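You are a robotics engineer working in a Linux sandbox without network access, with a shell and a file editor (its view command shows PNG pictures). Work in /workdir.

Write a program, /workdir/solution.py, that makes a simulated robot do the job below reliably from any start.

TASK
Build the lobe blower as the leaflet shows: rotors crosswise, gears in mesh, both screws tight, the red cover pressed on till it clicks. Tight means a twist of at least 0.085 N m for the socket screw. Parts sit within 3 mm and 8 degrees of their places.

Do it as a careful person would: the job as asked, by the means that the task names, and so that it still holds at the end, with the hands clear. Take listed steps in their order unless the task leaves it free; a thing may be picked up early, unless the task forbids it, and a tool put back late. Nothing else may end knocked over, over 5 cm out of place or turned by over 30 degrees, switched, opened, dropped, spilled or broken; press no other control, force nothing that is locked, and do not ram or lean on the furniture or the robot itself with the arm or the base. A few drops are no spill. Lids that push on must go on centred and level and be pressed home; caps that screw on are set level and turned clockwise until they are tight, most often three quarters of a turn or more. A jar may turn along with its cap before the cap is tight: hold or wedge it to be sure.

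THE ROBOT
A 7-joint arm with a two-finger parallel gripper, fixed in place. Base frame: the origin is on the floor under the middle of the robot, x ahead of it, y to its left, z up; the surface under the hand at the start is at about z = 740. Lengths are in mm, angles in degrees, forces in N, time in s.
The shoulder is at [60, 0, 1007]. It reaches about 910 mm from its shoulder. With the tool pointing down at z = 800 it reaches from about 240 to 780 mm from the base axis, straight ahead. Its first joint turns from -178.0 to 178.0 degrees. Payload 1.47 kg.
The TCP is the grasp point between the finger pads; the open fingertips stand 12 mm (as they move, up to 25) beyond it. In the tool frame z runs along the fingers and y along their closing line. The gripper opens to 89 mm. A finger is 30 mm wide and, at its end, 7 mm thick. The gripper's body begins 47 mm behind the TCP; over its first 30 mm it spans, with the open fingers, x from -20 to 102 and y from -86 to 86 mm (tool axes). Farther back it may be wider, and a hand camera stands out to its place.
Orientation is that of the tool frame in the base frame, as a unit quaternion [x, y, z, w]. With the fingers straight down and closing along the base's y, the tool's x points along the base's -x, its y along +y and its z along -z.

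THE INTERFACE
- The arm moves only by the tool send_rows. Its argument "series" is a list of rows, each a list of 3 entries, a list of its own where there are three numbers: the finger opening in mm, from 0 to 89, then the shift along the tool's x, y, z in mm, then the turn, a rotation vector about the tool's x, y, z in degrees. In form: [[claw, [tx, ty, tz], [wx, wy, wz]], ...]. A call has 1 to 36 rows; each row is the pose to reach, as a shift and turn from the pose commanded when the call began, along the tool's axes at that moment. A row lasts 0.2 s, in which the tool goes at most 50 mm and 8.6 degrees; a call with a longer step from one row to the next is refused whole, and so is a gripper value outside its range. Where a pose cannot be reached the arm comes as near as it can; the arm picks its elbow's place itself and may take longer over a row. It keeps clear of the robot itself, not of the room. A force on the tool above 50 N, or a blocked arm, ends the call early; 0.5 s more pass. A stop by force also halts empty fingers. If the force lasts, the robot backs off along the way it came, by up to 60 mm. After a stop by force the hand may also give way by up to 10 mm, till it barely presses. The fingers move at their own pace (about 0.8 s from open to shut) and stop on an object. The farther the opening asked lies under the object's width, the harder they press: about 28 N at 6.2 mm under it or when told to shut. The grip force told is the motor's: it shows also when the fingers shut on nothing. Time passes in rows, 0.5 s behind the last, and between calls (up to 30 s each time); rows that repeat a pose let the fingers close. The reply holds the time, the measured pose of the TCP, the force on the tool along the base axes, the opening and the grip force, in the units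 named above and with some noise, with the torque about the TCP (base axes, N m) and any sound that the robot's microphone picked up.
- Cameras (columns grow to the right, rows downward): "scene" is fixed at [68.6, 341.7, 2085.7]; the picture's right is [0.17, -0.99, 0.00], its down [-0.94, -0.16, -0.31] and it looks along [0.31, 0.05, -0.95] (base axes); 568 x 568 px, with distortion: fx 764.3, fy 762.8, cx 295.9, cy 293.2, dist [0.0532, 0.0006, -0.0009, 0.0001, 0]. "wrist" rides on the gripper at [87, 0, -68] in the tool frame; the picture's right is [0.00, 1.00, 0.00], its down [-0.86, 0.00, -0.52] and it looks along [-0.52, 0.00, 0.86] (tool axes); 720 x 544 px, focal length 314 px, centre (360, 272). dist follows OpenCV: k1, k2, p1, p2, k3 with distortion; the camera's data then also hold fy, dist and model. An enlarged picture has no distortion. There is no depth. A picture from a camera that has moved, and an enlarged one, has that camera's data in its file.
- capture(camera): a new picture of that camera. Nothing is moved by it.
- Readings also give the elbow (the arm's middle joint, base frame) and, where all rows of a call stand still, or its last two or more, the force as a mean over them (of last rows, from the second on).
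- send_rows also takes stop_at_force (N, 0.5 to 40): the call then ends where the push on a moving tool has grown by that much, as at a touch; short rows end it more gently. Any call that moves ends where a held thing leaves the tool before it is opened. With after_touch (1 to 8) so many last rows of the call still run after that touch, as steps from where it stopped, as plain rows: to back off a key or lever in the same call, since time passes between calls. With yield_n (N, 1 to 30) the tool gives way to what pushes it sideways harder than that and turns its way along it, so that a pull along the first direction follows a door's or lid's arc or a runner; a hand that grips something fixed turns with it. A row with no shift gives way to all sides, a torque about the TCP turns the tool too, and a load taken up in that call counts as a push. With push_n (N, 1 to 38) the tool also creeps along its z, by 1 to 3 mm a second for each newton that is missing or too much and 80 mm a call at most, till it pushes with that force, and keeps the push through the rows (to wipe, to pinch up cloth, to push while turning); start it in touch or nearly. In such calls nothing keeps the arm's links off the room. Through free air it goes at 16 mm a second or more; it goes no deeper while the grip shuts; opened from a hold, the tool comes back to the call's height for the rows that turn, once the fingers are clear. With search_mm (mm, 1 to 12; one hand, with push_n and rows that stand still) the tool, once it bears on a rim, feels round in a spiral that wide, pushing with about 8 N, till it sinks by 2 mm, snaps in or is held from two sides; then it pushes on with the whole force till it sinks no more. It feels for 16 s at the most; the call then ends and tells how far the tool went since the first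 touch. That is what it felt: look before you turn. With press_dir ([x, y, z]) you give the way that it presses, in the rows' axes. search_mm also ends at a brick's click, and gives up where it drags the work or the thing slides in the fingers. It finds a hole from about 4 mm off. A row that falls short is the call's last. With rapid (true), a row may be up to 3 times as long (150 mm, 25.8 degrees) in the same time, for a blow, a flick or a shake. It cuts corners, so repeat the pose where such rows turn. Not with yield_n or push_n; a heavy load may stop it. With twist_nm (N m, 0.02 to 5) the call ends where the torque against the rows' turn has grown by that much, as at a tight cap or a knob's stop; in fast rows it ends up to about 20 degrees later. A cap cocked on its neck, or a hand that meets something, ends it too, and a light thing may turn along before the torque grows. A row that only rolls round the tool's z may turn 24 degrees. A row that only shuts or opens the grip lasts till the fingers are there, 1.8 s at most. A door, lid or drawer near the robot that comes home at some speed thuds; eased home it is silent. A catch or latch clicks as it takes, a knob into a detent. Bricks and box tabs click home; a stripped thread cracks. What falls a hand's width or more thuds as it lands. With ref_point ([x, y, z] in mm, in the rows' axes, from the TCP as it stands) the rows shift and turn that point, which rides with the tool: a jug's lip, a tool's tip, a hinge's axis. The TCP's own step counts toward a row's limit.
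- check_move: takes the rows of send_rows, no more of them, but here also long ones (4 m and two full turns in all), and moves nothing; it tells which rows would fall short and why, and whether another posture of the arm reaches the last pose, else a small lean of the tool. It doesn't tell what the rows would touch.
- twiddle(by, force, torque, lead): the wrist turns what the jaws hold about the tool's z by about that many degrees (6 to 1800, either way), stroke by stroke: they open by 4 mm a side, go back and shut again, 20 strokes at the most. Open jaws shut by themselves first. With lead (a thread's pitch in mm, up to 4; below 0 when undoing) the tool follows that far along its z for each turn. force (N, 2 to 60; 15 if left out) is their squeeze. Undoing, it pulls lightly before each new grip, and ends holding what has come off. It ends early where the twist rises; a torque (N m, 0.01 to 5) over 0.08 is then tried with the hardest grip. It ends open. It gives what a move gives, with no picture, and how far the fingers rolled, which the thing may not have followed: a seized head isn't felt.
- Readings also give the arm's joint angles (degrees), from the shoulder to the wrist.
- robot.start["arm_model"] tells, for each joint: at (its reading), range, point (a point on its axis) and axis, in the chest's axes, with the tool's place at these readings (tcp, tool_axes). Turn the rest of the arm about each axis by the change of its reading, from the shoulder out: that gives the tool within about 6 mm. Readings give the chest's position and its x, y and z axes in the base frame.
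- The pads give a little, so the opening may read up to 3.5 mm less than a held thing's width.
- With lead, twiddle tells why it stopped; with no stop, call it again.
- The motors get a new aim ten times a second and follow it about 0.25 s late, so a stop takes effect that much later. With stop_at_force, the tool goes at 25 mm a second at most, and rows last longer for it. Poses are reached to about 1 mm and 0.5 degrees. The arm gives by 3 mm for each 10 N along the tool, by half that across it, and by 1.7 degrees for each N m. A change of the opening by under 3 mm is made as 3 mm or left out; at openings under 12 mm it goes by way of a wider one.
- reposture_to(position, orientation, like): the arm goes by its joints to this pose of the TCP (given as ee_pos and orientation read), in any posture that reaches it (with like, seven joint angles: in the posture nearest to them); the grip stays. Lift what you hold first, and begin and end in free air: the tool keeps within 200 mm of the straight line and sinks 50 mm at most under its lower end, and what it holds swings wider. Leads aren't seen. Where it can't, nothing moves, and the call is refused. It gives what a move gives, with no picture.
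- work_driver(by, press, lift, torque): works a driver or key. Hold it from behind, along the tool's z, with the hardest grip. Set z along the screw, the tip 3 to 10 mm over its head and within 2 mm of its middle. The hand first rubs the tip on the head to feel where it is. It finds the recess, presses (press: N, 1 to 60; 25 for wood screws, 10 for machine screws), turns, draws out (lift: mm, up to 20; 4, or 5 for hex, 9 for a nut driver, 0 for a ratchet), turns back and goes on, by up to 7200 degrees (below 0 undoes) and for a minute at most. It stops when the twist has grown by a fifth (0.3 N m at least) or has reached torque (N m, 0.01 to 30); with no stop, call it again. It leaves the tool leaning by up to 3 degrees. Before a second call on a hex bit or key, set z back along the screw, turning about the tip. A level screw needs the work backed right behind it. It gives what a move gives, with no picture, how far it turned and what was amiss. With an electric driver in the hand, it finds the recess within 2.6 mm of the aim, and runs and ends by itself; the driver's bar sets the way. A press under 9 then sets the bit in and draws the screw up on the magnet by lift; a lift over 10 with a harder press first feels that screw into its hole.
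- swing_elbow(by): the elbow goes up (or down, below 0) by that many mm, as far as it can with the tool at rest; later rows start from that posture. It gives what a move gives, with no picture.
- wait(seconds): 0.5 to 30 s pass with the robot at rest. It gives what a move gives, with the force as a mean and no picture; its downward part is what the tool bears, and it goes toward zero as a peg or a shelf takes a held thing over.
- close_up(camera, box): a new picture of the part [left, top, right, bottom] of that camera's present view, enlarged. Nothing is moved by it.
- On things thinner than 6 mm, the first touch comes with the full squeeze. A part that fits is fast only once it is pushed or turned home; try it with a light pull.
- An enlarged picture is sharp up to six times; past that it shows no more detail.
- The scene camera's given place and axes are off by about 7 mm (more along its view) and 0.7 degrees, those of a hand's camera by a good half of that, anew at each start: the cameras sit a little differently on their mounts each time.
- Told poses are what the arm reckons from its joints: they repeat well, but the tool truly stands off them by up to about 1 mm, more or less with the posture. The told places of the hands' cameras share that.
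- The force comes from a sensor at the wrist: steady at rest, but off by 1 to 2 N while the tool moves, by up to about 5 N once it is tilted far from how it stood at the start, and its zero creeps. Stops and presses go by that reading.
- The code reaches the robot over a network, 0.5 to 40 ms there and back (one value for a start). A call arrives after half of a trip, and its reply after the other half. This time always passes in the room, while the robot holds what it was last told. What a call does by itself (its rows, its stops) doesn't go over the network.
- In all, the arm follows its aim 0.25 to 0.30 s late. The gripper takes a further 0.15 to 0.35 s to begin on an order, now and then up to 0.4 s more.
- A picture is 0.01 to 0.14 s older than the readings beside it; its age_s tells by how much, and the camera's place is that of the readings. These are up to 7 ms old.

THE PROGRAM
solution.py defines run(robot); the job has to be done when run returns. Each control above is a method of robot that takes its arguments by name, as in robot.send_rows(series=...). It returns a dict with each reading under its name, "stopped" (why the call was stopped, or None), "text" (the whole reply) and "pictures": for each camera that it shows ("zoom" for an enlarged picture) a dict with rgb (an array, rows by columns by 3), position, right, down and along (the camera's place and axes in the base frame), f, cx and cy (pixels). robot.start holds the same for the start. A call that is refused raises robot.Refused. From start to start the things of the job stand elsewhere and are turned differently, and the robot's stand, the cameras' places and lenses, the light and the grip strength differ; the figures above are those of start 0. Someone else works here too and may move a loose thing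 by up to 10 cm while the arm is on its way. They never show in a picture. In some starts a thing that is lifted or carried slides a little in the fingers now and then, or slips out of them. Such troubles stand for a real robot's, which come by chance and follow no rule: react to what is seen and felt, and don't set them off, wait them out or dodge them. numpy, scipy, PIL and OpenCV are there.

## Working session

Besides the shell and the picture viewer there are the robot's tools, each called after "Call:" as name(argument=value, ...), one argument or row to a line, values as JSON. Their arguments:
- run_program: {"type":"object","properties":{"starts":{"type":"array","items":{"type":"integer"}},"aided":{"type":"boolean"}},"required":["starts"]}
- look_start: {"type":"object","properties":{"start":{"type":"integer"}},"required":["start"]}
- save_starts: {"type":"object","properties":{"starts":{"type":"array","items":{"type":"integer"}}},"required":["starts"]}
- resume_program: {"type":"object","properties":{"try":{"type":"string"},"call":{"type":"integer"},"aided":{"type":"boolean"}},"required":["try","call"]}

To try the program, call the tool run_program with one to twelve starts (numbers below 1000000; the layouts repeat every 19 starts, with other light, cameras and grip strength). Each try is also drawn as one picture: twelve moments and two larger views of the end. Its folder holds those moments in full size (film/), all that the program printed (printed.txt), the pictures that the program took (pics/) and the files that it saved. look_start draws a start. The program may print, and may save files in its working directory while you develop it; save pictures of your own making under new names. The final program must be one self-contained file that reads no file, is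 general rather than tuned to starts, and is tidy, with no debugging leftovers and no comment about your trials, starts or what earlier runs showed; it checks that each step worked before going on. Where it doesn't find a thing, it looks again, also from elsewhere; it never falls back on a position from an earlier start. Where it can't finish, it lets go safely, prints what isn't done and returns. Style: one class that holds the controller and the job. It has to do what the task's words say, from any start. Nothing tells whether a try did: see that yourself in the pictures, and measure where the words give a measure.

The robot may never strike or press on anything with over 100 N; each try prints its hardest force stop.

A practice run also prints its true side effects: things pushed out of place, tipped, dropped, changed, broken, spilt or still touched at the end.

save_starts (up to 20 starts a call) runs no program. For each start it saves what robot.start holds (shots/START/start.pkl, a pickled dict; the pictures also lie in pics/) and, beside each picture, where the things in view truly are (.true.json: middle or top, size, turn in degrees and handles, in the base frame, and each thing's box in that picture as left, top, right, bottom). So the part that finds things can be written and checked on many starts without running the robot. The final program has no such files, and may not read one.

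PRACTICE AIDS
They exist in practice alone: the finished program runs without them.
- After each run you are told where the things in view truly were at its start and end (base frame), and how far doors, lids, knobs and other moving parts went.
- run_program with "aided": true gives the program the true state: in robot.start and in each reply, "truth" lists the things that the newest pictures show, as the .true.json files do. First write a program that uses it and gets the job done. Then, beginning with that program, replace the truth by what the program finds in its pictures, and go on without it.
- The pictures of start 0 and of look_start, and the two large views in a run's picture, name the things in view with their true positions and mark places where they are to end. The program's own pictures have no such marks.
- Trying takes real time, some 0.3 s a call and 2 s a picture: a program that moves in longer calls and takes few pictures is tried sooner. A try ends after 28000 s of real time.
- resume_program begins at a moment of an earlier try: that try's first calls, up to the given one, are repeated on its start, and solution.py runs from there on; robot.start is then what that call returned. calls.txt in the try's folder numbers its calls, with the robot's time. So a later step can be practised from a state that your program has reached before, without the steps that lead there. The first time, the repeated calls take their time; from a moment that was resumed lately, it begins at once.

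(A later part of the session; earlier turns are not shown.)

```bash
cd /workdir; cat src/a_geom.py src/b_models.py src/c_vision.py
```

```text
"""Builds the lobe blower with the arm, its wrist camera and its force sensor.

Lengths are in mm, angles in degrees and forces in N. Poses are 4 x 4 matrices in the robot's base
frame. A part's own frame lies in the middle of its foot, with z up and x along its length.
"""
import re
from functools import lru_cache
from itertools import islice, product
from types import SimpleNamespace

import cv2
import numpy as np
from numpy.linalg import inv, norm
from scipy.ndimage import gaussian_filter1d
from scipy.optimize import least_squares
from scipy.spatial import cKDTree
from scipy.spatial.transform import Rotation

# ------------------------------------------------------------------------------------ poses

UP = np.array([0.0, 0.0, 1.0])
CRUISE = 105.0  # the hand and its load travel this high over the bench, above every loose part


def frame(shift=(0, 0, 0), turn=(0, 0, 0)):
    """The pose with this place and this rotation vector."""
    pose = np.eye(4)
    pose[:3, :3] = cv2.Rodrigues(np.radians(np.array(turn, float)))[0]
    pose[:3, 3] = shift
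    return pose


def flat(x=0.0, y=0.0, z=0.0, yaw=0.0):
    return frame((x, y, z), (0, 0, yaw))


def shifted(pose, by):
    pose = pose.copy()
    pose[:3, 3] += by
    return pose


def moved(pose, points):
    return np.asarray(points, float) @ pose[:3, :3].T + pose[:3, 3]


def turn_of(pose):
    return Rotation.from_matrix(pose[:3, :3]).as_rotvec(degrees=True)


def yaw_of(pose):
    return np.degrees(np.arctan2(pose[1, 0], pose[0, 0]))


def tilt_of(pose):
    return np.degrees(np.arccos(np.clip(pose[2, 2], -1, 1)))


def wrap(angle, period=360):
    return (angle + period / 2) % period - period / 2


def unit(vectors):
    return vectors / np.maximum(norm(vectors, axis=-1, keepdims=True), 1e-9)


def heading(angle):
    return np.array([np.cos(np.radians(angle)), np.sin(np.radians(angle)), 0.0])


def apart(first, second):
    """Distance and angle between two poses."""
    step = inv(first) @ second
    return norm(step[:3, 3]), norm(turn_of(step))


def offset_of(pose, origin):
    """Shift (mm) and turn (rad) from one pose to another, in base axes."""
    return np.r_[pose[:3, 3] - origin[:3, 3], np.radians(turn_of(pose @ inv(origin)))]


def with_offset(pose, offset):
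    turned = frame(turn=np.degrees(offset[3:])) @ pose
    turned[:3, 3] = pose[:3, 3] + offset[:3]
    return turned


def between(first, second, share):
    step = inv(first) @ second
    return first @ frame(step[:3, 3] * share, turn_of(step) * share)


# -------------------------------------------------------------------------------------- arm

SHOULDER = np.array([60.0, 0.0, 1007.0])
UPPER_ARM, FOREARM = 297.67, 351.16
FINGERS_DOWN = frame(turn=(180, 0, 0))
EYE = frame((86.5, 0, -67.9)) @ frame(turn=(0, -31.1, 0)) @ flat(yaw=90)


def posture(tool):
    """Joint angles, elbow and wrist for a tool pose with the elbow up; None if it is out of reach."""
    x, z = tool[:3, 0], tool[:3, 2]
    flange = tool[:3, 3] - 246.8 * z - SHOULDER
    forearm = unit(flange * (1, 1, 0))
    for _ in range(10):
        offset = unit(forearm - z * (forearm @ z))
        wrist = flange - 76 * offset
        span = np.clip(norm(wrist), 100, UPPER_ARM + FOREARM - 0.01)
        aim = np.degrees(np.arctan2(np.hypot(*wrist[:2]), wrist[2]))
        excess = UPPER_ARM ** 2 - FOREARM ** 2
        upper = aim - np.degrees(np.arccos((span ** 2 + excess) / (2 * UPPER_ARM * span)))
        lower = aim + np.degrees(np.arccos((span ** 2 - excess) / (2 * FOREARM * span))) + 12.75
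        swivel = np.degrees(np.arctan2(wrist[1], wrist[0]))
        out = heading(swivel)
        forearm = out * np.sin(np.radians(lower)) + UP * np.cos(np.radians(lower))
    side = np.array([-out[1], out[0], 0])
    joints = np.array([
        swivel, upper - 10.16, 0, lower - upper + 10.16,
        np.degrees(np.arctan2(z @ side, z @ np.cross(side, forearm))),
        np.degrees(np.arccos(np.clip(forearm @ z, -1, 1))),
        np.degrees(np.arctan2(-offset @ tool[:3, 1], offset @ x))])
    if (not 150 < norm(wrist) < UPPER_ARM + FOREARM - 6 or abs(swivel) > 108 or joints[3] > 177
            or abs(joints[4]) > 110 or not 14 < joints[5] < 150 or abs(joints[6]) > 158
            or offset @ unit(forearm - z * (forearm @ z)) < 0.9999):
        return None
    elbow = UPPER_ARM * (out * np.sin(np.radians(upper)) + UP * np.cos(np.radians(upper)))
    return SimpleNamespace(joints=joints, elbow=SHOULDER + elbow, wrist=SHOULDER + wrist)


def compliance(tool):
    """How far the TCP shifts (mm) and turns (rad) for each N and N mm on it, in base axes."""
    give = np.diag([0, 0, 0.13, 0, 0, 0])
    for pivot, softness in ((SHOULDER, 1.95e-6), (moved(tool, (0, 0, -246.8)), 4.2e-6)):
        lever = np.r_[np.cross(np.eye(3), tool[:3, 3] - pivot).T, np.eye(3)]
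        give = give + softness * lever @ lever.T
    return give


def polar(tool):
    """A tool pose as azimuth, radius, height, spin and two angles of lean, seen from the shoulder."""
    x, y = tool[:2, 3] - SHOULDER[:2]
    azimuth = np.degrees(np.arctan2(y, x))
    local = flat(yaw=-azimuth) @ tool @ FINGERS_DOWN
    lean = unit(np.cross(UP, local[:3, 2])) * tilt_of(local)
    spin = yaw_of(frame(turn=-lean) @ local)
    return np.array([azimuth, np.hypot(x, y), tool[2, 3], spin, lean[0], lean[1]])


def from_polar(azimuth, radius, height, spin, lean_x=0.0, lean_y=0.0):
    return (flat(*SHOULDER[:2], 0, azimuth) @ frame((radius, 0, height), (lean_x, lean_y, 0))
            @ flat(yaw=spin) @ FINGERS_DOWN)


# ----------------------------------------------------------------------------------- solids


def block(half_x, half_y, radius, low, high, x=0.0, y=0.0):
    """An upright prism whose outline is a rectangle with round corners."""
    return (x, y, half_x, half_y, radius, low, high)


def disc(radius, low, high, x=0.0, y=0.0):
    return block(radius, radius, radius, low, high, x, y)


def gap(points, solids):
    """Distance of each point from the nearest solid, negative inside."""
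    x, y, half_x, half_y, radius, low, high = np.asarray(solids, float).T
    along = abs(points[..., :1] - x) - half_x + radius
    across = abs(points[..., 1:2] - y) - half_y + radius
    side = (np.hypot(np.maximum(along, 0), np.maximum(across, 0))
            + np.minimum(np.maximum(along, across), 0) - radius)
    end = np.maximum(low - points[..., 2:], points[..., 2:] - high)
    outside = np.hypot(np.maximum(side, 0), np.maximum(end, 0))
    return (outside + np.minimum(np.maximum(side, end), 0)).min(-1)


def outline(solid, step=4.0, arc=9):
    """Points and outward normals round a prism, counter-clockwise."""
    x, y, half_x, half_y, radius = solid[:5]
    points, normals = [], []
    for quarter, (a, b) in enumerate([(half_x, half_y), (half_y, half_x)] * 2):
        count = int(2 * (b - radius) / step)
        run = ((np.arange(count) + 0.5) / max(count, 1) * 2 - 1) * (b - radius)
        angles = np.r_[np.zeros(count), (np.arange(arc) + 0.5) / arc * np.pi / 2]
        normal = np.c_[np.cos(angles), np.sin(angles), 0 * angles]
        inner = np.c_[np.full(count + arc, a - radius), np.r_[run, np.full(arc, b - radius)], 0 * angles]
        points.append(moved(flat(x, y, 0, 90 * quarter), inner + radius * normal))
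        normals.append(moved(flat(yaw=90 * quarter), normal))
    return np.vstack(points), np.vstack(normals)


def skin(solids, step=5.0):
    """Points on the sides and tops of some solids."""
    points = []
    for solid in solids:
        x, y, half_x, half_y, radius, low, high = solid
        rim = outline(solid, step, 2 + int(radius / step))[0]
        points += [rim + z * UP for z in np.linspace(low, high, 2 + int((high - low) / step / 1.5))]
        top = np.array(list(product(x + np.arange(step - half_x, half_x, step * 1.5),
                                    y + np.arange(step - half_y, half_y, step * 1.5), [high])))
        if len(top):
            points.append(top[gap(top, [solid]) < 0.01])
    return np.vstack(points)


def fingertip(opening):
    """How far the fingertips stand beyond the TCP."""
    return np.sqrt(55 ** 2 - (opening / 2 - 9) ** 2) - 29.9


@lru_cache(maxsize=None)
def hand(opening):
    """The fingers, and with some room to spare their links, the body and the camera, in tool axes."""
    tip, half = fingertip(opening), opening / 2
    reach = np.interp(opening, [8, 22, 58, 89], [53, 59, 72, 82]) + 6
    height = np.interp(opening, [8, 22, 58, 89], [-38, -42, -53, -66]) + 8
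    solids = []
    for side in (-1, 1):
        for half_x, inner, outer, low, high in (
                (15.5, half, half + 7, tip - 39, tip),
                (7.5, half + 7, half + 14, tip - 45, tip - 8),
                (16, half, half + 21, -70, tip - 37),
                (16, half, (half + 21 + reach) / 2, -80, (tip - 37 + height) / 2),
                (16, half, reach, -95, height)):
            solids.append(block(half_x, (outer - inner) / 2, 0.5, low, high, 0, side * (inner + outer) / 2))
    return np.array(solids + [
        block(28, 53, 5, -100, -43), block(41, 54, 10, -155, -95), block(17, 30, 3, -123, -77, -46),
        block(22, 19, 3, -103, -61, 88), block(38, 19, 3, -132, -90, 55), disc(52, -290, -150)])


def corners(solids):
    x, y, half_x, half_y, _, low, high = np.asarray(solids, float).T
    return np.stack([np.c_[x + a * half_x, y + b * half_y, z]
                     for a, b, z in product((-1, 1), (-1, 1), (low, high))], 1)


def underside(tool, opening):
    """The height of the hand's lowest point."""
    return moved(tool, corners(hand(round(opening))))[..., 2].min()


def way_up(tool):
    """The way on which open fingers leave a part without brushing it, scaled to rise by one."""
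    way = UP - tool[:3, 1] * tool[2, 1]
    return way / max(way[2], 0.2)


# ------------------------------------------------------------------------------------ parts

# Weights on the logarithms of red, green and blue that rise by about one from outside an edge to
# inside it. ANY takes an edge of any colour.
RED, BLUE, TEAL = (1.6, -1.6, 0), (-1.3, 0, 1.3), (-3, 3, 0)
BRASS, GREY, DARK, ANY = (0.5, 3, -3.5), (-4, 0, 4), (-0.6, -0.6, -0.6), (0, 0, 0)
ORANGE, NOT_RED, NOT_TEAL = (1.2, 0, -1.2), (-1.6, 1.6, 0), (3, -3, 0)

PITCH = 16.0
DOWEL_HOLES = ((-53, 15), (53, -15))
SCREW_HOLES = ((-53, -15), (53, 15))
AXES = ((-PITCH, 0), (PITCH, 0))


def wall(solid, colour, chamfer=0.5, shape=None, pose=np.eye(4)):
    """An outer wall, which shows an edge wherever it stands against what lies behind it."""
    points, normals = shape or outline(solid)
    return SimpleNamespace(points=points, normals=normals, low=solid[5], high=solid[6], chamfer=chamfer,
                           colour=colour, pose=pose)


def mark(solid, colour, shape=None):
    """An edge on the top of a solid that shows from everywhere above it."""
    points, normals = shape or outline(solid, arc=4 if solid[4] < 6 else 9)
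    return SimpleNamespace(points=points + solid[6] * UP, normals=normals, colour=colour, pose=np.eye(4))


def underneath(marks):
    """The same marks on a part's foot."""
    return [SimpleNamespace(points=line.points * (1, -1, 0), normals=line.normals * (1, -1, 0), colour=line.colour,
                            pose=frame((0, 0, 0.4), (180, 0, 0))) for line in marks]


def holes(places, radius, height, colour=DARK):
    return [mark(disc(radius, 0, height, x, y), colour) for x, y in places]


def normals_of(points):
    return unit(np.cross(np.roll(points, -1, 0) - np.roll(points, 1, 0), UP))


def lobes():
    """The rotor's outline: cycloids on the pitch circle, less half a millimetre."""
    roll = (np.arange(64) + 0.5) * np.pi / 32 - np.pi / 4
    outer = 20 * np.exp(1j * roll) + 4 * np.exp(5j * roll)
    inner = 12 * np.exp(1j * roll) - 4 * np.exp(-3j * roll)
    curve = np.where(np.cos(2 * roll) > 0, outer, inner)
    points = np.c_[curve.real, curve.imag, 0 * roll]
    return points - 0.5 * normals_of(points), normals_of(points)


def octagon():
    """The outline of the key's handle."""
    half = np.array([(9, -2.8, 0), (9, 2.8, 0), (5, 7, 0), (-5, 7, 0)])
    starts = np.vstack([half, -half])
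    sides = np.roll(starts, -1, 0) - starts
    points = starts[:, None] + np.array([0.02, 0.35, 0.65, 0.98])[:, None] * sides[:, None]
    return points.reshape(-1, 3), np.repeat(unit(np.cross(sides, UP)), 4, 0)


def teeth():
    """Two points on each flank of the gear's 18 teeth."""
    points, normals = [], []
    for tooth, side, (x, y, slope) in product(range(18), (-1, 1), ((15.3, 1.2, 12), (16.5, 0.8, 28))):
        points.append(moved(flat(yaw=20 * tooth), (x, side * y, 0)))
        normals.append(heading(20 * tooth + side * (90 - slope)))
    return np.array(points), np.array(normals)


def model(solids, walls, marks=(), period=0):
    """A kind of thing; period is the turn after which it looks the same, 0 for a round one."""
    solids = np.array(solids, float)
    box = corners(solids).reshape(-1, 3)
    size = norm(np.ptp(box, axis=0))
    points = skin(solids, np.clip(size / 50, 3, 10))
    return SimpleNamespace(solids=solids, walls=walls, marks=list(marks), period=period, size=size,
                           height=box[:, 2].max(), points=points, middle=np.median(points[:, 2]) * UP)


def rack(half_x, half_y, height):
    body, flange = block(half_x, half_y, 0.5, 0, height), block(half_x + 10, half_y, 0.5, 0, 6)
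    return model([body, flange], [wall(body, GREY, 0), wall(flange, GREY, 0)], period=180)


def models():
    slab, pad = block(80, 50, 10, 0, 25), block(64.7, 28.7, 9, 0, 25)
    casing, plate, boss = block(65, 29, 9, 0, 37), block(65, 29, 9, 0, 10), block(35.5, 19.5, 19.5, 10, 18)
    bearing, dowel, cover = disc(11, 0, 15), disc(4, 0, 72), block(39, 23, 23, 0, 38)
    shank, head, hub = disc(3, 0, 55), disc(5, 55, 61), disc(10, 9, 17)
    lobe, shaft, flats = disc(11.5, 11.5, 47.5, 12), disc(5, 47.5, 72), block(4.9, 3.5, 1.8, 74, 91)
    rotor = [lobe, disc(11.5, 11.5, 47.5, -12), block(12, 7.5, 0.5, 11.5, 47.5), disc(5, 0, 91)]
    bit, sleeve = disc(2.7, 0, 82), disc(5.1, 82, 97)
    card = block(215, 162, 1, -2, 0)
    seal = holes([(0, 0)], 9.15, 14.8, RED) + holes([(0, 0)], 7.15, 14.8, NOT_RED)
    casing_holes = holes(DOWEL_HOLES + SCREW_HOLES, 4.3, 36.5)
    plate_holes = holes(DOWEL_HOLES, 4.3, 9.5) + holes(SCREW_HOLES, 3.4, 9.5)
    bore = block(5.3, 3.75, 2, 0, 16.6)
    gear_face = [mark(disc(17.4, 0, 9), BRASS, teeth()), mark(bore, DARK, outline(bore, 0.8, 1))]
    return {
        "base": model(
            [slab, block(8, 71, 1, 4, 21)], [wall(slab, TEAL, 0.7)],
            [mark(pad, NOT_TEAL)] + holes(AXES, 11.22, 24.45) + holes(DOWEL_HOLES, 4.2, 24.45)
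            + holes(SCREW_HOLES, 3.2, 24.45), 180),
        "bearing": model([bearing], [wall(bearing, ANY, 0.8)], seal + underneath(seal)),
        "dowel": model([dowel], [wall(dowel, ANY, 1.2)], holes([(0, 0)], 2.8, 72, ANY)),
        "casing": model([casing], [wall(casing, BLUE, 0.7)], casing_holes + underneath(casing_holes), 180),
        "rotor": model(rotor, [wall(lobe, DARK, 0.5, lobes()), wall(shaft, ANY, 0), wall(flats, ANY, 1)], period=180),
        "head plate": model(
            [plate, boss], [wall(plate, GREY, 0.7)], plate_holes + underneath(plate_holes + holes(AXES, 5.6, 0)), 180),
        "screw": model([shank, head], [wall(shank, DARK, 0.5), wall(head, DARK, 0.5)]),
        "gear": model(
            [disc(17.4, 0, 9), hub], [], gear_face + underneath(gear_face) + [mark(disc(9.8, 0, 16.8), ANY)], 180),
        "cover": model([cover], [wall(cover, RED, 0.7)], underneath([mark(block(36.5, 20.5, 20.5, 0, 0), DARK)]), 180),
        "dowel hole": model([disc(4.5, -1, 0)], [], holes([(0, 0)], 4.5, 0)),
        "screw hole": model([disc(3.3, -1, 0)], [], holes([(0, 0)], 3.3, 0)),
        "dowel rack": rack(110, 28, 17),
        "screw rack": rack(75, 20, 32),
        "key": model(
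            [bit, sleeve, block(35, 6.5, 4, 100, 111), block(32, 3.5, 1, 96.5, 114.5)],
            [wall(bit, DARK, 0.4), wall(sleeve, ORANGE, 0.7),
             wall(disc(7, -36, 36), ORANGE, 4.2, octagon(), frame((0, 0, 105.5), (0, 90, 0)))], period=180),
        "leaflet": model([card], [wall(card, GREY, 0)], period=180),
        "fallen bearing": model([bearing], [wall(bearing, GREY, 0.8)], seal + underneath(seal)),
        "fallen dowel": model([dowel], [wall(dowel, GREY, 1.2, outline(dowel, arc=4))]),
        "fallen gear": model([disc(16, 0, 9), hub], [wall(disc(16, 0, 9), BRASS), wall(hub, BRASS)]),
        "fallen rotor": model(
            rotor, [wall(lobe, DARK, 0.5, lobes())]
            + [wall(part, ANY, 0.8, outline(part, arc=2)) for part in (disc(5, 0, 11.5), shaft, flats)], period=180),
        "fallen screw": model([shank, head], [wall(part, DARK, 0.5, outline(part, arc=4)) for part in (shank, head)]),
    }


MODELS = models()


# ----------------------------------------------------------------------------------- vision

LENS = SimpleNamespace(focal=313.5, centre=np.array([360.0, 272.0]), size=np.array([720.0, 544.0]))
TAN = np.array([0.14, -0.24, 5.2])


def hues(log):
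    """The logarithms of red to green, of blue to green, and of green."""
    return np.stack([log[..., 0] - log[..., 1], log[..., 2] - log[..., 1], log[..., 1]], -1)


def make_view(picture, tool, hidden=()):
    """A wrist picture with the tool's pose; hidden lists the posed solids that may stand in the way."""
    log = np.log(picture["rgb"].astype(np.float32) + 20)
    colours = hues(log[::4, ::4]).reshape(-1, 3)
    tan = colours[((colours > (0.02, -0.55, 4.3)) & (colours < (0.35, -0.1, 9))).all(1)]
    return SimpleNamespace(log=log, focal=picture["f"], centre=np.array([picture["cx"], picture["cy"]]) - 0.5,
                           tool=tool, hidden=list(hidden), bench=np.median(tan, axis=0) if len(tan) > 1200 else TAN)


def project(view, camera, points):
    """Pixels of points for a camera at this pose in the points' own frame."""
    local = (points - camera[:3, 3]) @ camera[:3, :3]
    return local[..., :2] / np.maximum(local[..., 2:], 1e-3) * view.focal + view.centre


def sample(image, pixels):
    """The picture's values at a 2-d array of pixels; NaN outside it."""
    pixels = np.clip(pixels, -9, 9999).astype(np.float32)
    return cv2.remap(image, pixels, None, cv2.INTER_LINEAR, borderMode=cv2.BORDER_CONSTANT,
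                     borderValue=(np.nan,) * 4)


def wall_edges(side, eye):
    """Points, tangents and outward directions of a wall's silhouette as seen from eye."""
    points, normals, cut = side.points, side.normals, side.chamfer
    profile = [(cut, side.low), (0, side.low + cut), (0, side.high - cut), (cut, side.high)]
    faces = [(0, -1), (1, -1), (1, 0), (1, 1), (0, 1)]
    found = []
    for (inset, z), below, above in zip(profile, faces, faces[1:]):
        rim = points - inset * normals + z * UP
        first, second = (normals * out + UP * up for out, up in (below, above))
        keep = (((eye - rim) * first).sum(1) > 0) != (((eye - rim) * second).sum(1) > 0)
        found.append((rim[keep], np.cross(UP, normals[keep]), (first + second)[keep]))
    facing = ((eye - points) * normals).sum(1)
    heights = np.linspace(side.low + cut + 1, side.high - cut - 1, 2 + int((side.high - side.low) / 3))
    for index in np.nonzero(facing * np.roll(facing, 1) < 0)[0]:
        share = facing[index] / (facing[index] - facing[index - 1])
        point = points[index] + share * (points[index - 1] - points[index])
        normal = normals[index] + share * (normals[index - 1] - normals[index])
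        found.append((point + heights[:, None] * UP, np.tile(UP, (len(heights), 1)),
                      np.tile(normal, (len(heights), 1))))
    return [np.vstack(column) for column in zip(*found)]


def in_sight(points, eye, hidden, margin):
    """Which points have a free line to the eye past the posed solids."""
    free = np.ones(len(points), bool)
    ray = eye - points
    length = norm(ray, axis=1)[:, None]
    for pose, solids in hidden:
        box = moved(pose, corners(solids).reshape(-1, 3))
        middle, radius = box.mean(0), norm(box - box.mean(0), axis=1).max()
        closest = ((middle - points) * ray).sum(1)[:, None] / length
        near = free & (norm(points + ray * closest / length - middle, axis=1) < radius + margin)
        if near.any():
            steps = np.linspace(np.maximum(closest[near, 0] - radius, 2),
                                np.clip(closest[near, 0] + radius, 0, length[near, 0] - 25), 40).T
            line = points[near, None] + (ray / length)[near, None] * steps[..., None]
            free[near] = gap(moved(inv(pose), line), solids).min(1) > margin
    return free


def edges_of(kind, pose, camera, hidden=()):
    """The edges of a thing that a camera can see: points, outward normals and colours, in its own frame."""
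    shape, eye = MODELS[kind], moved(inv(pose), camera[:3, 3])
    found = [(*wall_edges(side, moved(inv(side.pose), eye)), side) for side in shape.walls]
    found += [(line.points, np.cross(UP, line.normals), line.normals, line)
              for line in shape.marks if moved(inv(line.pose), eye)[2] > line.points[0, 2] + 0.25 * norm(eye)]
    if not found:
        return SimpleNamespace(points=np.zeros((0, 3)), normals=np.zeros((0, 3)), colours=np.zeros((0, 3)))
    points = np.vstack([moved(part[3].pose, part[0]) for part in found])
    tangents, outward = (np.vstack([part[k] @ part[3].pose[:3, :3].T for part in found]) for k in (1, 2))
    colours = np.vstack([np.tile(part[3].colour, (len(part[0]), 1)) for part in found])
    normals = unit(np.cross(tangents, eye - points))
    normals *= np.sign((normals * outward).sum(1))[:, None]
    keep = in_sight(points + 0.7 * normals, eye, [(np.eye(4), shape.solids)], -0.9)
    keep[keep] = in_sight(moved(pose, points[keep]), camera[:3, 3], hidden, 0.6)
    return SimpleNamespace(points=points[keep], normals=normals[keep], colours=colours[keep])


def contrast(step, colours):
    """How well steps in log colour, from outside to inside, suit the edges' colours."""
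    return np.where(colours.any(-1), (step * colours).sum(-1), 2.5 * norm(step, axis=-1))


def match(view, eye, kind, pose, shifts, depth):
    """How well a thing's edges suit the picture (1 at best) and what share of them it shows, at some shifts."""
    camera = view.tool @ eye
    edges = edges_of(kind, pose, camera, view.hidden)
    if len(edges.points) < 8:
        return np.zeros(len(shifts)), np.zeros(len(shifts))
    every = slice(None, None, 1 + len(edges.points) // 120)
    inside, outside = (
        sample(view.log, project(view, camera, moved(pose, (edges.points + way * edges.normals)[every])
                                 + shifts[:, None])) for way in (-depth, depth))
    score = np.clip(contrast(inside - outside, edges.colours[every]), -0.5, 1)
    return np.nan_to_num(score).mean(1), np.isfinite(score).mean(1)


def trace(view, eye, kind, pose, reach):
    """Finds each edge of a thing in the picture, up to reach mm from where the pose puts it."""
    camera = view.tool @ eye
    edges = edges_of(kind, pose, camera, view.hidden)
    if len(edges.points) < 8:
        return None
    local = inv(pose) @ camera
    start = project(view, local, edges.points)
    across = np.cross(edges.normals, unit(local[:3, 3] - edges.points))
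    along = unit(project(view, local, edges.points + 0.05 * across) - start)
    normal = np.c_[along[:, 1], -along[:, 0]]
    scale = ((project(view, local, edges.points + 0.05 * edges.normals) - start) * normal).sum(1) / 0.05
    normal, scale = normal * np.sign(scale)[:, None], np.maximum(abs(scale), 1e-3)
    span = np.ceil(min(reach * np.median(scale), 60)) + 4
    steps = np.arange(-span, span + 0.1, 0.5)
    line = start[:, None] + steps[:, None] * normal[:, None]
    profile = sum(sample(view.log, line + side * along[:, None]) for side in (-1, 0, 1)) / 3
    slope = contrast(-9 * gaussian_filter1d(profile, 2.4, axis=1, order=1, mode="nearest"), edges.colours[:, None])
    seen = np.isfinite(slope).all(1)
    if seen.sum() < 8:
        return None
    slope = np.nan_to_num(slope)
    peak = (slope[:, 1:-1] >= slope[:, :-2]) & (slope[:, 1:-1] >= slope[:, 2:])
    merit = peak * np.sqrt(np.maximum(slope[:, 1:-1], 0)) * np.exp(-(steps[1:-1] / span) ** 2)
    best, rows = merit.argmax(1) + 1, np.arange(len(start))
    before, top, after = (slope[rows, best + k] for k in (-1, 0, 1))
    offset = steps[best] + 0.25 * (before - after) / np.minimum(before - 2 * top + after, -1e-6)
    weight = np.clip(top * 2.5, 0, 1) * (merit.max(1) > 0)
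    return SimpleNamespace(view=view, points=edges.points[seen], pixels=(start + offset[:, None] * normal)[seen],
                           normals=(normal / scale[:, None])[seen], weights=weight[seen])


def misses(traced, eye, pose):
    """How far, in mm, the traced edges lie from where a pose puts them."""
    pixels = project(traced.view, inv(pose) @ traced.view.tool @ eye, traced.points)
    return ((pixels - traced.pixels) * traced.normals).sum(1)


def soften(residuals, scale):
    """Residuals whose squares sum to a loss that gives little weight to those beyond scale."""
    return np.sign(residuals) * np.sqrt(np.log1p((residuals / scale) ** 2))


def fit(views, eye, kind, pose, spread, reaches=(3, 1.5, 0.7), pivot=np.eye(4)):
    """Fits a thing's pose to its edges, and tells the share of them that agree.

    spread tells how far it may well lie from the given pose, as shifts and turns in the frame pivot of
    the thing."""
    spread, change, traces = np.array(spread, float), np.zeros(6), []

    def posed(change):
        return pose @ pivot @ frame(*(change * spread).reshape(2, 3)) @ inv(pivot)

    for reach in reaches:
        traces = [t for t in (trace(view, eye, kind, posed(change), reach) for view in views) if t]
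        if not traces:
            return pose, 0.0
        change = least_squares(lambda c: np.concatenate(
            [c] + [t.weights * soften(misses(t, eye, posed(c)), 0.3 * reach) for t in traces]), change,
            max_nfev=12).x
    return posed(change), agreeing(traces, eye, posed(change)).mean()


def agreeing(traces, eye, pose):
    """Which of the traced edges show where a pose puts them."""
    return np.concatenate([(abs(misses(t, eye, pose)) < 0.4) & (t.weights > 0.4) for t in traces if t] or [[False]])


def crosswise(view, eye, kind, pose):
    """How many of a thing's edges agree with a picture, and of how many; those that run across it count most."""
    traced = trace(view, eye, kind, pose, 0.7)
    weights = 0.1 + abs(unit(traced.normals)[:, 1]) if traced else np.zeros(1)
    return weights @ agreeing([traced], eye, pose), weights.sum()


def fit_eye(views, eye, pose):
    """Fits the camera's mount and the base's pose together to views of the base from several sides."""
    spread, change = np.array([5, 5, 5, 0.5, 0.5, 0.5, 20, 20, 5, 0.1, 0.1, 5]), np.zeros(12)
    poses = [fit([view], eye, "base", pose, (8, 8, 4, 0.5, 0.5, 3), (8, 5, 3, 1.5, 0.7))[0] for view in views]
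    traces = [t for t in (trace(view, eye, "base", own, 0.7) for view, own in zip(views, poses)) if t]

    def posed(change):
        mount, place = (change * spread).reshape(2, 2, 3)
        return eye @ frame(*mount), pose @ frame(*place)

    for scale in (5, 1, 0.4):
        change = least_squares(lambda c: np.concatenate(
            [c] + [t.weights * soften(misses(t, *posed(c)), scale) for t in traces]), change, max_nfev=20).x
    errors = np.concatenate([abs(misses(t, *posed(change))) for t in traces] or [[np.inf]])
    return (*posed(change), np.median(errors))
```

```bash
cd /workdir; cat src/d_search.py
```

```text
# ----------------------------------------------------------------------------------- search

# The height at which a standing thing shows its colour best, and that colour against the bench's:
# the logarithms of red to green, of blue to green, and of green.
LOOKS = {
    "bench": (0, (0, 0, 0)),
    "leaflet": (1, (-0.1, 0.2, 0.05)),
    "base": (24, (-0.42, 0.2, 0)),
    "dowel rack": (16, (-0.12, 0.19, 0.3)),
    "screw rack": (31, (-0.12, 0.19, 0.3)),
    "key": (112, (0.3, -0.25, -0.05)),
    "casing": (36, (-0.51, 0.62, -0.2)),
    "cover": (37, (0.92, 0.13, -0.7)),
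    "head plate": (9, (-0.12, 0.23, 0.15)),
    "rotor": (45, (-0.12, 0.26, -0.7)),
    "gear": (8, (0.08, -0.3, -0.35)),
    "bearing": (14, (0.08, 0.19, -0.2)),
    "dowel": (60, (-0.1, 0.2, -0.1)),
    "screw": (50, (-0.12, 0.26, -1.0)),
    "fallen bearing": (11, (-0.1, 0.2, -0.1)),
    "fallen screw": (4, (-0.09, 0.2, -1.45)),
}
STANDS = {"leaflet": frame((0, 0, 134), (55, 0, 0)), "key": flat(z=5), "dowel": flat(z=5), "screw": flat(z=5)}
# The tilts, each with a roll about its own axis, near which a part that fell comes to rest.
RESTS = {
    "bearing": ((0, 0), (90, 0)),
    "dowel": ((0, 0), (90, 0), (68, 0)),
    "casing": ((0, 0), (90, 0)),
    "rotor": ((0, 0), (90, 0), (90, 45), (90, 90), (90, 135)),
    "head plate": ((0, 0), (180, 0)),
    "screw": ((0, 0), (88, 0), (65, 0), (115, 0), (180, 0)),
    "gear": ((0, 0), (90, 0), (135, 0), (180, 0)),
    "cover": ((0, 0), (90, 0), (180, 0)),
    "key": ((0, 0), (88, 0), (70, 0), (120, 0), (180, 0)),
}
REVERSIBLE = ("bearing", "dowel", "casing")
BENCH = ((-100, 1000), (-800, 1000))


def likeness(views, eye, kind, points):
    """How much the pictures agree, from 0 to 1, that a grid of points has the colour of a kind."""
    colour, total, weights = np.array(LOOKS[kind][1]), 0.0, 1e-13
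    width = np.array([1, 1, 0]) * (0.07 + 0.3 * norm(colour[:2])) + (0, 0, 0.55)
    for view in views:
        camera = view.tool @ eye
        seen = hues(sample(view.log, project(view, camera, points))) - view.bench
        tint = np.exp(-(((seen - colour) / width) ** 2).sum(-1))
        weight = np.isfinite(tint) / ((points - camera[:3, 3]) ** 2).sum(-1) ** 2
        total, weights = total + np.nan_to_num(tint) * weight, weights + weight
    return total / weights


def stencil(kind, rest, height, step):
    """Points that should show a thing's colour and points round them that shouldn't, as it rests on the bench."""
    if kind == "leaflet":
        card = moved(rest, list(product(np.arange(-255, 256, 10), np.arange(-155, 50, 40), [0]))).round(3)
        inside = abs(card[:, 0]) < 215
        return card[inside], np.vstack([card[~inside], card[card[:, 2] < 9] - (0, 18, 0)])
    ticks = np.arange(-MODELS[kind].size - 12, MODELS[kind].size + 12, step / 2)
    plane = np.stack(np.meshgrid(ticks, ticks, [height]), -1)[:, :, 0]
    inside = gap(moved(inv(rest), plane), MODELS[kind].solids) < 0
    away = cv2.distanceTransform((~inside).astype(np.uint8), cv2.DIST_L2, 3) * step / 2
    return plane[inside], plane[(away > step) & (away < 3 * step + 3)]


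def patches(views, eye, kind, rest, height, table, area):
    """Poses within an area, likeliest first, at which a patch has a kind's colour and shape.

    rest is how the thing lies on the bench, and height how far over the bench it is looked for."""
    shape = MODELS[kind]
    step = 8 if kind == "leaflet" else np.clip(shape.size / 40, 2, 5)
    grid = np.stack(np.meshgrid(*(np.arange(*span, step) for span in area), [table], indexing="ij"), -1)[:, :, 0]
    inside, ring = stencil(kind, rest, height, step)
    points = np.vstack([inside, ring])
    weights = np.r_[np.full(len(inside), 1 / len(inside)), np.full(len(ring), -1 / len(ring))]
    layers = {z: likeness(views, eye, kind, grid + z * UP).astype(np.float32) for z in np.unique(points[:, 2])}
    half = int(norm(points[:, :2], axis=1).max() / step) + 1
    yaws = np.arange(0, max(shape.period, 1) if tilt_of(rest) < 1 else 360, np.clip(900 / shape.size, 3, 15))
    scores = np.zeros((len(yaws), *grid.shape[:2]), np.float32)
    for (score, yaw), (z, layer) in product(zip(scores, yaws), layers.items()):
        kernel, level = np.zeros((2 * half + 1, 2 * half + 1)), points[:, 2] == z
        cells = (moved(flat(yaw=yaw), points[level])[:, :2] / step).round().astype(int) + half
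        np.add.at(kernel, tuple(cells.T), weights[level])
        score += cv2.filter2D(layer, -1, kernel, borderType=cv2.BORDER_REPLICATE)
    best = scores.max(0)
    peaks = np.argwhere((best == cv2.dilate(best, np.ones((9, 9)))) & (best > 0.05))
    return sorted(((best[i, j], flat(*grid[i, j], yaws[scores[:, i, j].argmax()]) @ rest) for i, j in peaks),
                  key=lambda patch: -patch[0])


def resting(kind, turn):
    """The pose in which a thing that is turned like this lies with its middle over the origin."""
    pose = turn @ frame(-MODELS[kind].middle)
    return shifted(pose, -moved(pose, MODELS[kind].points)[:, 2].min() * UP)


def rests(kind):
    return [resting(kind, frame(turn=(tilt, 0, 0)) @ flat(yaw=roll)) for tilt, roll in RESTS[kind]]


def middle_of(kind, pose):
    return moved(pose, MODELS[kind].middle)


def righted(kind, pose, up=UP):
    """The same pose, told with the top towards up if both ends of the part are alike."""
    flip = kind in REVERSIBLE and pose[:3, 2] @ up < 0
    return pose @ frame(MODELS[kind].height * UP, (180, 0, 0)) if flip else pose


def guise(kind):
    """The model by which a fallen part is searched for."""
    return f"fallen {kind}" if f"fallen {kind}" in MODELS else kind


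def align(views, eye, kind, pose, reach, turns=(0,), step=None, axis=UP, rises=(0,)):
    """The pose nearby, shifted and turned about an axis, at which the edges suit the pictures best, and how well."""
    step = step or reach / 5
    ticks = np.arange(-reach, reach + step / 2, step)
    shifts, pivot = np.array(list(product(ticks, ticks, rises))), frame(middle_of(kind, pose))
    weights = np.array([norm((view.tool @ eye)[:3, 3] - pose[:3, 3]) ** -4 for view in views])
    best = (-1.0, pose)
    for turn in turns:
        turned = pivot @ frame(turn=turn * axis) @ inv(pivot) @ pose
        total, seen = np.tensordot(weights, [match(view, eye, kind, turned, shifts, max(0.7 * step, 0.4))
                                             for view in views], 1)
        scores = total / np.maximum(seen, 0.6 * weights.max())
        best = max(best, (scores.max(), shifted(turned, shifts[scores.argmax()])), key=lambda found: found[0])
    return best


def slid(view, eye, kind, pose, pivot, turns, slides):
    """The pose that suits a picture best when a thing turns about the y of its frame pivot and slides upwards."""
    best, shifts = (-1.0, pose), np.outer(slides, UP)
    for turn in turns:
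        turned = pose @ pivot @ frame(turn=(0, turn, 0)) @ inv(pivot)
        scores = match(view, eye, kind, turned, shifts, 0.8)[0] - 0.003 * (abs(shifts[:, 2]) + min(abs(turn), 30) / 3)
        best = max(best, (scores.max(), shifted(turned, shifts[scores.argmax()])), key=lambda found: found[0])
    return best[1]


def unhidden(views):
    """The same pictures with only the fingers taken to be in the way, which is quicker."""
    return [SimpleNamespace(**{**vars(view), "hidden": view.hidden[:1]}) for view in views]


def home_in(views, eye, kind, pose, shares):
    """Like align, but for a thing that may lie higher or lean; the search narrows by these shares of its full width."""
    reach = np.clip(MODELS[kind].size / 7, 9, 18)
    for share, axis in product(shares, range(3 if MODELS[guise(kind)].period else 2)):
        score, pose = align(views, eye, guise(kind), pose, reach * share, np.arange(-2, 3) * 10 * share,
                            reach * share / 3, pose[:3, axis], np.arange(-3, 4) * reach * share / 3)
    return score, pose


def on_bench(views, eye, kind, pose, table):
    """Whether the bench shows round the foot of a thing."""
    rim = moved(pose, MODELS[kind].points)
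    rim = (rim[rim[:, 2] < rim[:, 2].min() + 3] * (1, 1, 0) + table * UP)[::4]
    around = np.array([rim + 45 * heading(angle) for angle in range(0, 360, 45)])
    return likeness(views, eye, "bench", around).max(0).mean() > 0.3


def strays(views, eye, kind, table, area, others):
    """Where a part that fell or was moved may be within an area, however it lies, best first."""
    views, found = unhidden(views), []
    alike = [other for other in others if other.kind == kind]
    loose = [other for other in others if other.kind in RESTS and other.seat is None or other.kind == "leaflet"]
    fixed = [other for other in others if other.kind not in RESTS]
    for rest, rise in product(rests(kind), (0, 24)):
        standing = tilt_of(rest) < 1
        shape = kind if standing or guise(kind) not in LOOKS else guise(kind)
        height = LOOKS[kind][0] if standing else middle_of(kind, rest)[2]
        free = ((likely, pose) for likely, pose in patches(views, eye, shape, rest, height, table + rise, area)[:40]
                if not any(overlap(kind, pose, other) for other in alike)
                and (on_bench(views, eye, kind, pose, table) or any(overlap(kind, pose, other) for other in fixed)))
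        for likely, pose in islice(free, 4):
            level = align(views, eye, guise(kind), pose, 6, (-10, -5, 0, 5, 10), 1.5)
            leaning = home_in(views, eye, kind, pose, (1, 0.5))
            score, pose = leaning if leaning[0] > level[0] + 0.1 else level
            if middle_of(kind, pose)[2] > table - 3 and not any(overlap(kind, pose, other) for other in alike):
                doubt = sum(any(overlap(kind, pose, other) for other in group) for group in (loose, loose, fixed))
                found.append(SimpleNamespace(kind=kind, pose=pose, merit=score * likely ** 0.25 * 0.65 ** doubt))
    return sorted(found, key=lambda stray: -stray.merit)


def make_out(views, eye, kind, guesses, floors):
    """Ways in which a part may lie near some guesses, best first: flat on one of the floors, or anyhow.

    Each comes with the share of its edges that agree with the pictures and the weight of that evidence."""
    quick, shape = unhidden(views), MODELS[kind]
    place, starts, found = middle_of(kind, guesses[0]), list(guesses), []
    for rest, floor in product(rests(kind), floors):
        lying = 1 < tilt_of(rest) < 179
        yaws = range(0, 360 if lying else MODELS[guise(kind)].period or 1, 15 if shape.size < 70 else 8)
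        reach = np.clip(shape.size / 4, 12, 24)
        pose = align(quick, eye, guise(kind), flat(*place[:2], floor) @ rest, reach, yaws, 2)[1]
        centre = frame(moved(pose, shape.height / 2 * UP))
        starts += [pose, centre @ flat(yaw=180) @ inv(centre) @ pose] if lying and kind == "screw" else [pose]
    starts = [align(quick, eye, guise(kind), pose, 3, np.arange(-8, 9, 2), 0.75)[1] for pose in starts]
    for pose, level in product(starts, (True, False)):
        if not level:
            pose = home_in(quick, eye, kind, pose, (0.6, 0.35, 0.2))[1]
        if kind == "gear":
            pose = align(quick, eye, kind, pose, 1, range(0, 180, 4), 0.5, pose[:3, 2])[1]
        spread = (2, 2, 0.3, 0.3, 0.3, 3) if level else (3, 3, 3, 4, 4, 4)
        for name in {kind} if kind == "gear" else {kind, guise(kind)}:
            fitted = fit(views, eye, name, pose, spread, (2.5, 1.2, 0.7), inv(pose) @ frame(middle_of(kind, pose)))[0]
            agree = agreeing([trace(view, eye, name, fitted, 0.7) for view in views], eye, fitted)
            clear = moved(fitted, shape.points)[:, 2].min() - np.array(list(floors))
            if clear.max() > -3:
                bonus = 0.05 * (level and abs(clear).min() < 1)
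                found.append(SimpleNamespace(
                    pose=righted(kind, shifted(fitted, max(-clear.max(), 0) * UP)), agree=agree.mean(),
                    evidence=(agree.mean() - 0.4 + bonus) * len(agree) ** 0.5))
    return sorted(found, key=lambda way: -way.evidence)


def overlap(kind, pose, other):
    """Whether a thing at a pose would stand where another does, as seen from above."""
    first, second = moved(pose, MODELS[kind].points), moved(other.pose, MODELS[other.kind].points)
    hulls = [cv2.convexHull(points[:, :2].astype(np.float32)) for points in (first, second)]
    return cv2.intersectConvexConvex(*hulls)[0] > 0.4 * min(map(cv2.contourArea, hulls))


def candidates(views, eye, kind, table, area, others, count):
    """Standing things of a kind that the pictures show within an area and clear of the others, best first."""
    shape, found = MODELS[kind], []
    for likely, pose in patches(views, eye, kind, STANDS.get(kind, np.eye(4)), LOOKS[kind][0], table, area):
        if len(found) >= count:
            break
        if any(overlap(kind, pose, other) for other in others + found) or not on_bench(views, eye, kind, pose, table):
            continue
        reach, turn = np.clip(shape.size / 15, 7, 35), np.clip(600 / shape.size, 2, 7) * (shape.period > 0)
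        for share in (1, 0.35):
            score, pose = align(views, eye, kind, pose, reach * share, np.unique(np.arange(-2, 3) * turn * share))
        found.append(SimpleNamespace(kind=kind, pose=pose, merit=score * np.sqrt(likely)))
    return sorted(found, key=lambda thing: -thing.merit)


def pins(views, eye, kind, rack):
    """Dowels or screws that stand along the middle of a rack, best first."""
    length, found = MODELS[rack.kind].solids[0, 2], []
    tries = [align(views, eye, kind, rack.pose @ flat(x) @ STANDS[kind], 6) for x in np.arange(10 - length, length, 10)]
    for score, pose in sorted(tries, key=lambda attempt: -attempt[0]):
        if all(apart(pose, other.pose)[0] > 15 for other in found):
            found.append(SimpleNamespace(kind=kind, pose=pose, merit=score / 2))
    return found


def out_side(views, eye, pose):
    """1 if the base's OUT label, which has more ink than IN, lies on its +y side, else -1."""
    label = np.stack(np.meshgrid(np.arange(-9.5, 9.6, 0.25), np.arange(37, 45, 0.25), [25]), -1)[:, :, 0]
    votes = []
    for view in views:
        ink = [sample(view.log, project(view, inv(pose) @ view.tool @ eye, label * (1, side, 1)))[..., 1]
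               for side in (1, -1)]
        shares = [(patch < np.percentile(patch, 85) - 0.35).mean() for patch in ink]
        votes.append(shares[0] - shares[1] if np.isfinite(ink).all() else 0)
    return 1 if np.sign(votes).sum() >= 0 else -1


# ------------------------------------------------------------------------------------- plan

STOCK = {"leaflet": 1, "base": 1, "dowel rack": 1, "screw rack": 1, "key": 1, "dowel": 2, "screw": 2, "casing": 1,
         "cover": 1, "head plate": 1, "rotor": 2, "gear": 2, "bearing": 4}
RACKS = {"dowel": "dowel rack", "screw": "screw rack", "key": "screw rack"}
HOLES = {"dowel": "dowel hole", "screw": "screw hole", "key": "screw hole"}
ANY_TURN, BOTH_WAYS = range(0, 360, 15), (0, 180)
LEANS = (0, 7, 14, 21, 28, 35, 42, 50)


def grasps(turns, width, low, fit_lean, places=(0,), leans=LEANS, corner=8, back_lean=50, swing=0):
    """Ways to hold a part where it is this wide, with the fingertips' lower corner this far above its foot.

    Those that lean by more than fit_lean only serve to bring the part nearer. Those that lean by more than
    back_lean with the camera on top hide the part's foot, and are a last resort. swing is the cost of
    closing the fingers across the part's length, so that a touch at either end swings it."""
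    found = []
    for x, turn, lean in product(places, turns, sorted({side * lean for lean in leans for side in (-1, 1)})):
        slope, aside = np.radians(lean), np.clip(lean / 2, -corner, corner)
        tips = flat(x, 0, low + 15 * abs(np.sin(slope)), turn) @ frame((-aside * np.cos(slope), 0, 0), (0, lean, 0))
        found.append(SimpleNamespace(
            name=(width, x, turn, lean), grip=inv(tips @ FINGERS_DOWN @ flat(z=-fingertip(width))), width=width,
            pinch=(fingertip(width) - 6) * UP, fits=abs(lean) <= fit_lean, tilt=0,
            cost=abs(lean) / 2.5 + 25 * (lean < -back_lean) + swing * abs(heading(turn)[0])))
    return found


GRASPS = {
    "bearing": grasps(ANY_TURN, 22, 7, 7, leans=LEANS[:2]) + grasps(ANY_TURN, 22, 3, -1),
    "dowel": grasps(ANY_TURN, 8, 42, 50),
    "casing": (grasps(BOTH_WAYS, 58, 12, 21) + grasps(BOTH_WAYS, 58, 6, -1, (-25, 25), LEANS[2:])
               + grasps((90, 270), 30, 23, -1, (-50, 50), (42, 50), 15)),
    "rotor": grasps(ANY_TURN, 10, 58, 35, swing=6),
    "head plate": (grasps(BOTH_WAYS, 58, 2, 7) + grasps(BOTH_WAYS, 58, 2, -1, (-20, 20), LEANS[1:])
                   + grasps((90, 270), 71, 11, -1, corner=13)),
    "screw": grasps(ANY_TURN, 10, 52, 50),
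    "gear": grasps(ANY_TURN, 20, 10, 7, corner=11),
    "cover": grasps(BOTH_WAYS, 46, 18, 21) + grasps((90, 270), 78, 14, -1),
    "key": grasps(BOTH_WAYS, 14, 96, 50, back_lean=0),
}

# Where the fingers can close on a part that fell: its width there, which of its axes they close along
# (None: straight across a round part), and the x, y and z of the places.
JAWS = {
    "bearing": [(22, None, [0], [0], [3.5, 7.5, 11.5]), (15, 2, [0], [0], [7.5])],
    "dowel": [(8, None, [0], [0], [4, 16, 28, 44, 56, 68]), (72, 2, [0], [0], [36])],
    "casing": [(58, 1, [-45, 0, 45], [0], [9, 28]), (37, 2, [-45, 0, 45], [-24, 24], [18.5])],
    "rotor": [(10, None, [0], [0], [5, 60, 70]), (47, 0, [0], [0], [18, 30, 42]), (23, 1, [-12, 12], [0], [20, 42])],
    "head plate": [(58, 1, [-50, -25, 0, 25, 50], [0], [5]), (10, 2, [-56, 56], [-20, 0, 20], [5])],
    "screw": [(10, None, [0], [0], [58]), (6, None, [0], [0], [5, 16, 27, 38, 46]), (61, 2, [0], [0], [30.5])],
    "gear": [(20, None, [0], [0], [13]), (34, None, [0], [0], [4.5]), (17, 2, [0], [0], [8.5])],
    "cover": [(46, 1, [-10, 10], [0], [8, 30]), (78, 0, [0], [0], [8, 19, 30]), (38, 2, [-10, 10], [-19, 19], [19])],
    "key": [(72, 0, [0], [0], [105.5]), (14, 1, [-25, 0, 25], [0], [105.5]), (5.5, None, [0], [0], [25, 50, 72])],
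}
# The tilts from which a part that is let go comes to stand.
TIPPING = {"bearing": (0, 15, 30), "casing": (0, 20, 42), "head plate": (0, 20, 40, 60), "gear": (0, 20, 40, 55),
           "cover": (0, 15, 30)}


def landing(kind, grip, tilt):
    """How a held part meets the bench when it is tilted so that the hand leans less; its top then points along -x."""
    turn = frame(turn=tilt * unit(np.cross(UP, grip[2, :3])))
    return resting(kind, flat(yaw=180 - np.degrees(np.arctan2(turn[1, 2], turn[0, 2]))) @ turn)


def comes_free(kind, pose, grip, opening):
    """Whether fingers that are this far open can leave a part upwards, and come down on it."""
    tool, points = pose @ inv(grip), moved(pose, MODELS[kind].points)
    return all(gap(moved(inv(shifted(tool, rise * way_up(tool))), points), hand(round(opening))).min() > 0
               for rise in (0, 9, 20, 35))


def lands(kind, grip, width, tilt):
    """Whether a part that is so held can be put down at this tilt."""
    pose = landing(kind, grip, tilt)
    tool = pose @ inv(grip)
    return tool[2, 2] < -0.25 and underside(tool, width) > 0.6 and comes_free(kind, pose, grip, width + 6)


def rescues(kind, pose, table):
    """Ways to hold a part that lies or leans, each with the tilt at which it can then be put down."""
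    found = []
    level = pose[:3, 0] if abs(pose[2, 2]) > 0.98 else unit(np.cross(pose[:3, 2], UP))
    for (width, axis, *places), roll in product(JAWS[kind], range(-75, 76, 25)):
        across = moved(frame(turn=roll * pose[:3, 2]), level) if axis is None else pose[:3, axis]
        if abs(across[2]) > 0.55 or roll and axis is not None:
            continue
        across = unit(across * (1, 1, abs(across[2]) > 0.06))
        down = unit(across * across[2] - UP)
        for place, side, lean, aside in product(product(*places), (1, -1), range(-60, 61, 10), (0, 7, -7, 13, -13)):
            tips = frame(moved(pose, place))
            tips[:3, :3] = np.c_[side * np.cross(across, down), side * across, down]
            touching = tips @ frame(turn=(0, lean, 0)) @ flat(-aside, 0, -fingertip(width))
            lowest = min(underside(touching, opening) for opening in (width, width + 8))
            spare = (lowest - table - 0.8) / -touching[2, 2]
            for depth in {min(spare, 8), min(spare, 2.5)}:
                margin, tool = min(depth, 15 - abs(aside)), touching @ flat(z=depth)
                grip = inv(tool) @ pose
                if margin < 1.5 or not posture(tool) or not comes_free(kind, pose, grip, width + 3):
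                    continue
                held = righted(kind, grip, -UP)
                cost = (12 / margin + abs(lean) / 20 + abs(roll) / 25 + 5 * abs(across[2])
                        + norm(place - MODELS[kind].middle) / 20)
                for tilts in (TIPPING.get(kind, (0,)), (90,)):
                    for tilt in islice((tilt for tilt in tilts if lands(kind, held, width, tilt)), 1):
                        found.append(SimpleNamespace(
                            name=(width, place, lean), grip=grip, width=width, pinch=moved(grip, place), fits=False,
                            tilt=tilt, cost=cost + abs(180 - tilt_of(held) - tilt) / 12 + tilt / 6))
    return found


def way_in(gates, feel=5, push=7, depth=6.5, twist=0, entry=0, guide=np.inf):
    """How a part is felt into a place.

    gates: heights of its foot at which it has to find a hole or a pin; depth: how far it is pushed through
    each of them; feel and push: the forces that it may take at a gate and at the end; twist: the turn that is
    tried when it sticks; entry: how far along the base it is held off at the first gate, for more room;
    guide: how far over its foot a hole holds it at the second gate, so that it has to be tipped there."""
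    return SimpleNamespace(gates=gates, feel=feel, push=push, depth=depth, twist=twist, entry=entry, guide=guide)


def step(kind, place, foot, way, turn=0, let_go=None, press_at=None):
    """Where a part goes on the base and the way there.

    let_go: the height at which the fingers leave it; press_at: how far off its axis their tips then press it home."""
    return SimpleNamespace(kind=kind, seat=flat(*place, foot, turn), drop=flat(*place, let_go or foot, turn),
                           way=way, press_at=press_at, part=None, doubts=0)


def plan():
    """The leaflet's steps: those before the screws, the screws, and those after them."""
    crosswise = list(zip(AXES, (0, 90)))
    return (
        [step("bearing", axis, 10, way_in([27], 13, 15, 4.5), let_go=21.5, press_at=0) for axis in AXES]
        + [step("dowel", hole, 10, way_in([26.8], 8, 22, 4.5), press_at=0) for hole in DOWEL_HOLES]
        + [step("casing", (0, 0), 25, way_in([82], push=9, twist=0.5))]
        + [step("rotor", axis, 13, way_in([51, 25], 3.5, twist=3, entry=1.5), turn) for axis, turn in crosswise]
        + [step("head plate", (0, 0), 62, way_in([104, 84], push=9, twist=0.5))],
        [step("screw", hole, 17, way_in([72, 29.3], 3, guide=43), let_go=22.5) for hole in SCREW_HOLES],
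        [step("bearing", axis, 72, way_in([104, 86], 6, 12, 4.5), let_go=77, press_at=21.5) for axis in AXES]
        + [step("gear", axis, 87, way_in([104, 96], twist=6), turn) for axis, turn in crosswise]
        + [step("cover", (0, 0), 72, way_in([104, 81], 6, 15, 4.5, twist=2), press_at=0)])


def nudges(twist, across):
    """Rounds of shifts and turns to try, the likeliest first, when a part doesn't find its way in.

    across is the line on which the fingers close; a part's place is least certain at right angles to it."""
    def ring(radius, *angles):
        return [flat(*moved(flat(yaw=90 + angle), radius * across)) for angle in angles]

    def turns(share):
        return [flat(yaw=side * share * twist) for side in (1, -1) if twist]

    return [ring(0, 0) + ring(1.1, 0, 180) + turns(1), ring(0, 0) + ring(1.1, 60, 240, 120, 300) + turns(2),
            ring(2.2, 0, 180, 72, 252, 108), ring(2.2, 288, 36, 216, 144, 324)]


def swings(across):
    """Like a round of nudges, for a pin that may have swung about the line on which the fingers close."""
    ways = [(1.2 * along + 0.6 * side, side) for along in range(-6, 7) for side in (0, 1, -1)]
    return [flat(*along * np.cross(UP, across) + side * across)
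            for along, side in sorted(ways, key=lambda way: np.hypot(way[0], 5 * way[1]))]


PLAY = {"rotor": 2.5, "gear": 2.5}  # how far over its seat a loosely fitting part may seem to stand
TIGHT = 150.0  # N mm; the screws need 85
KEY_SWEEP = 76.0
```

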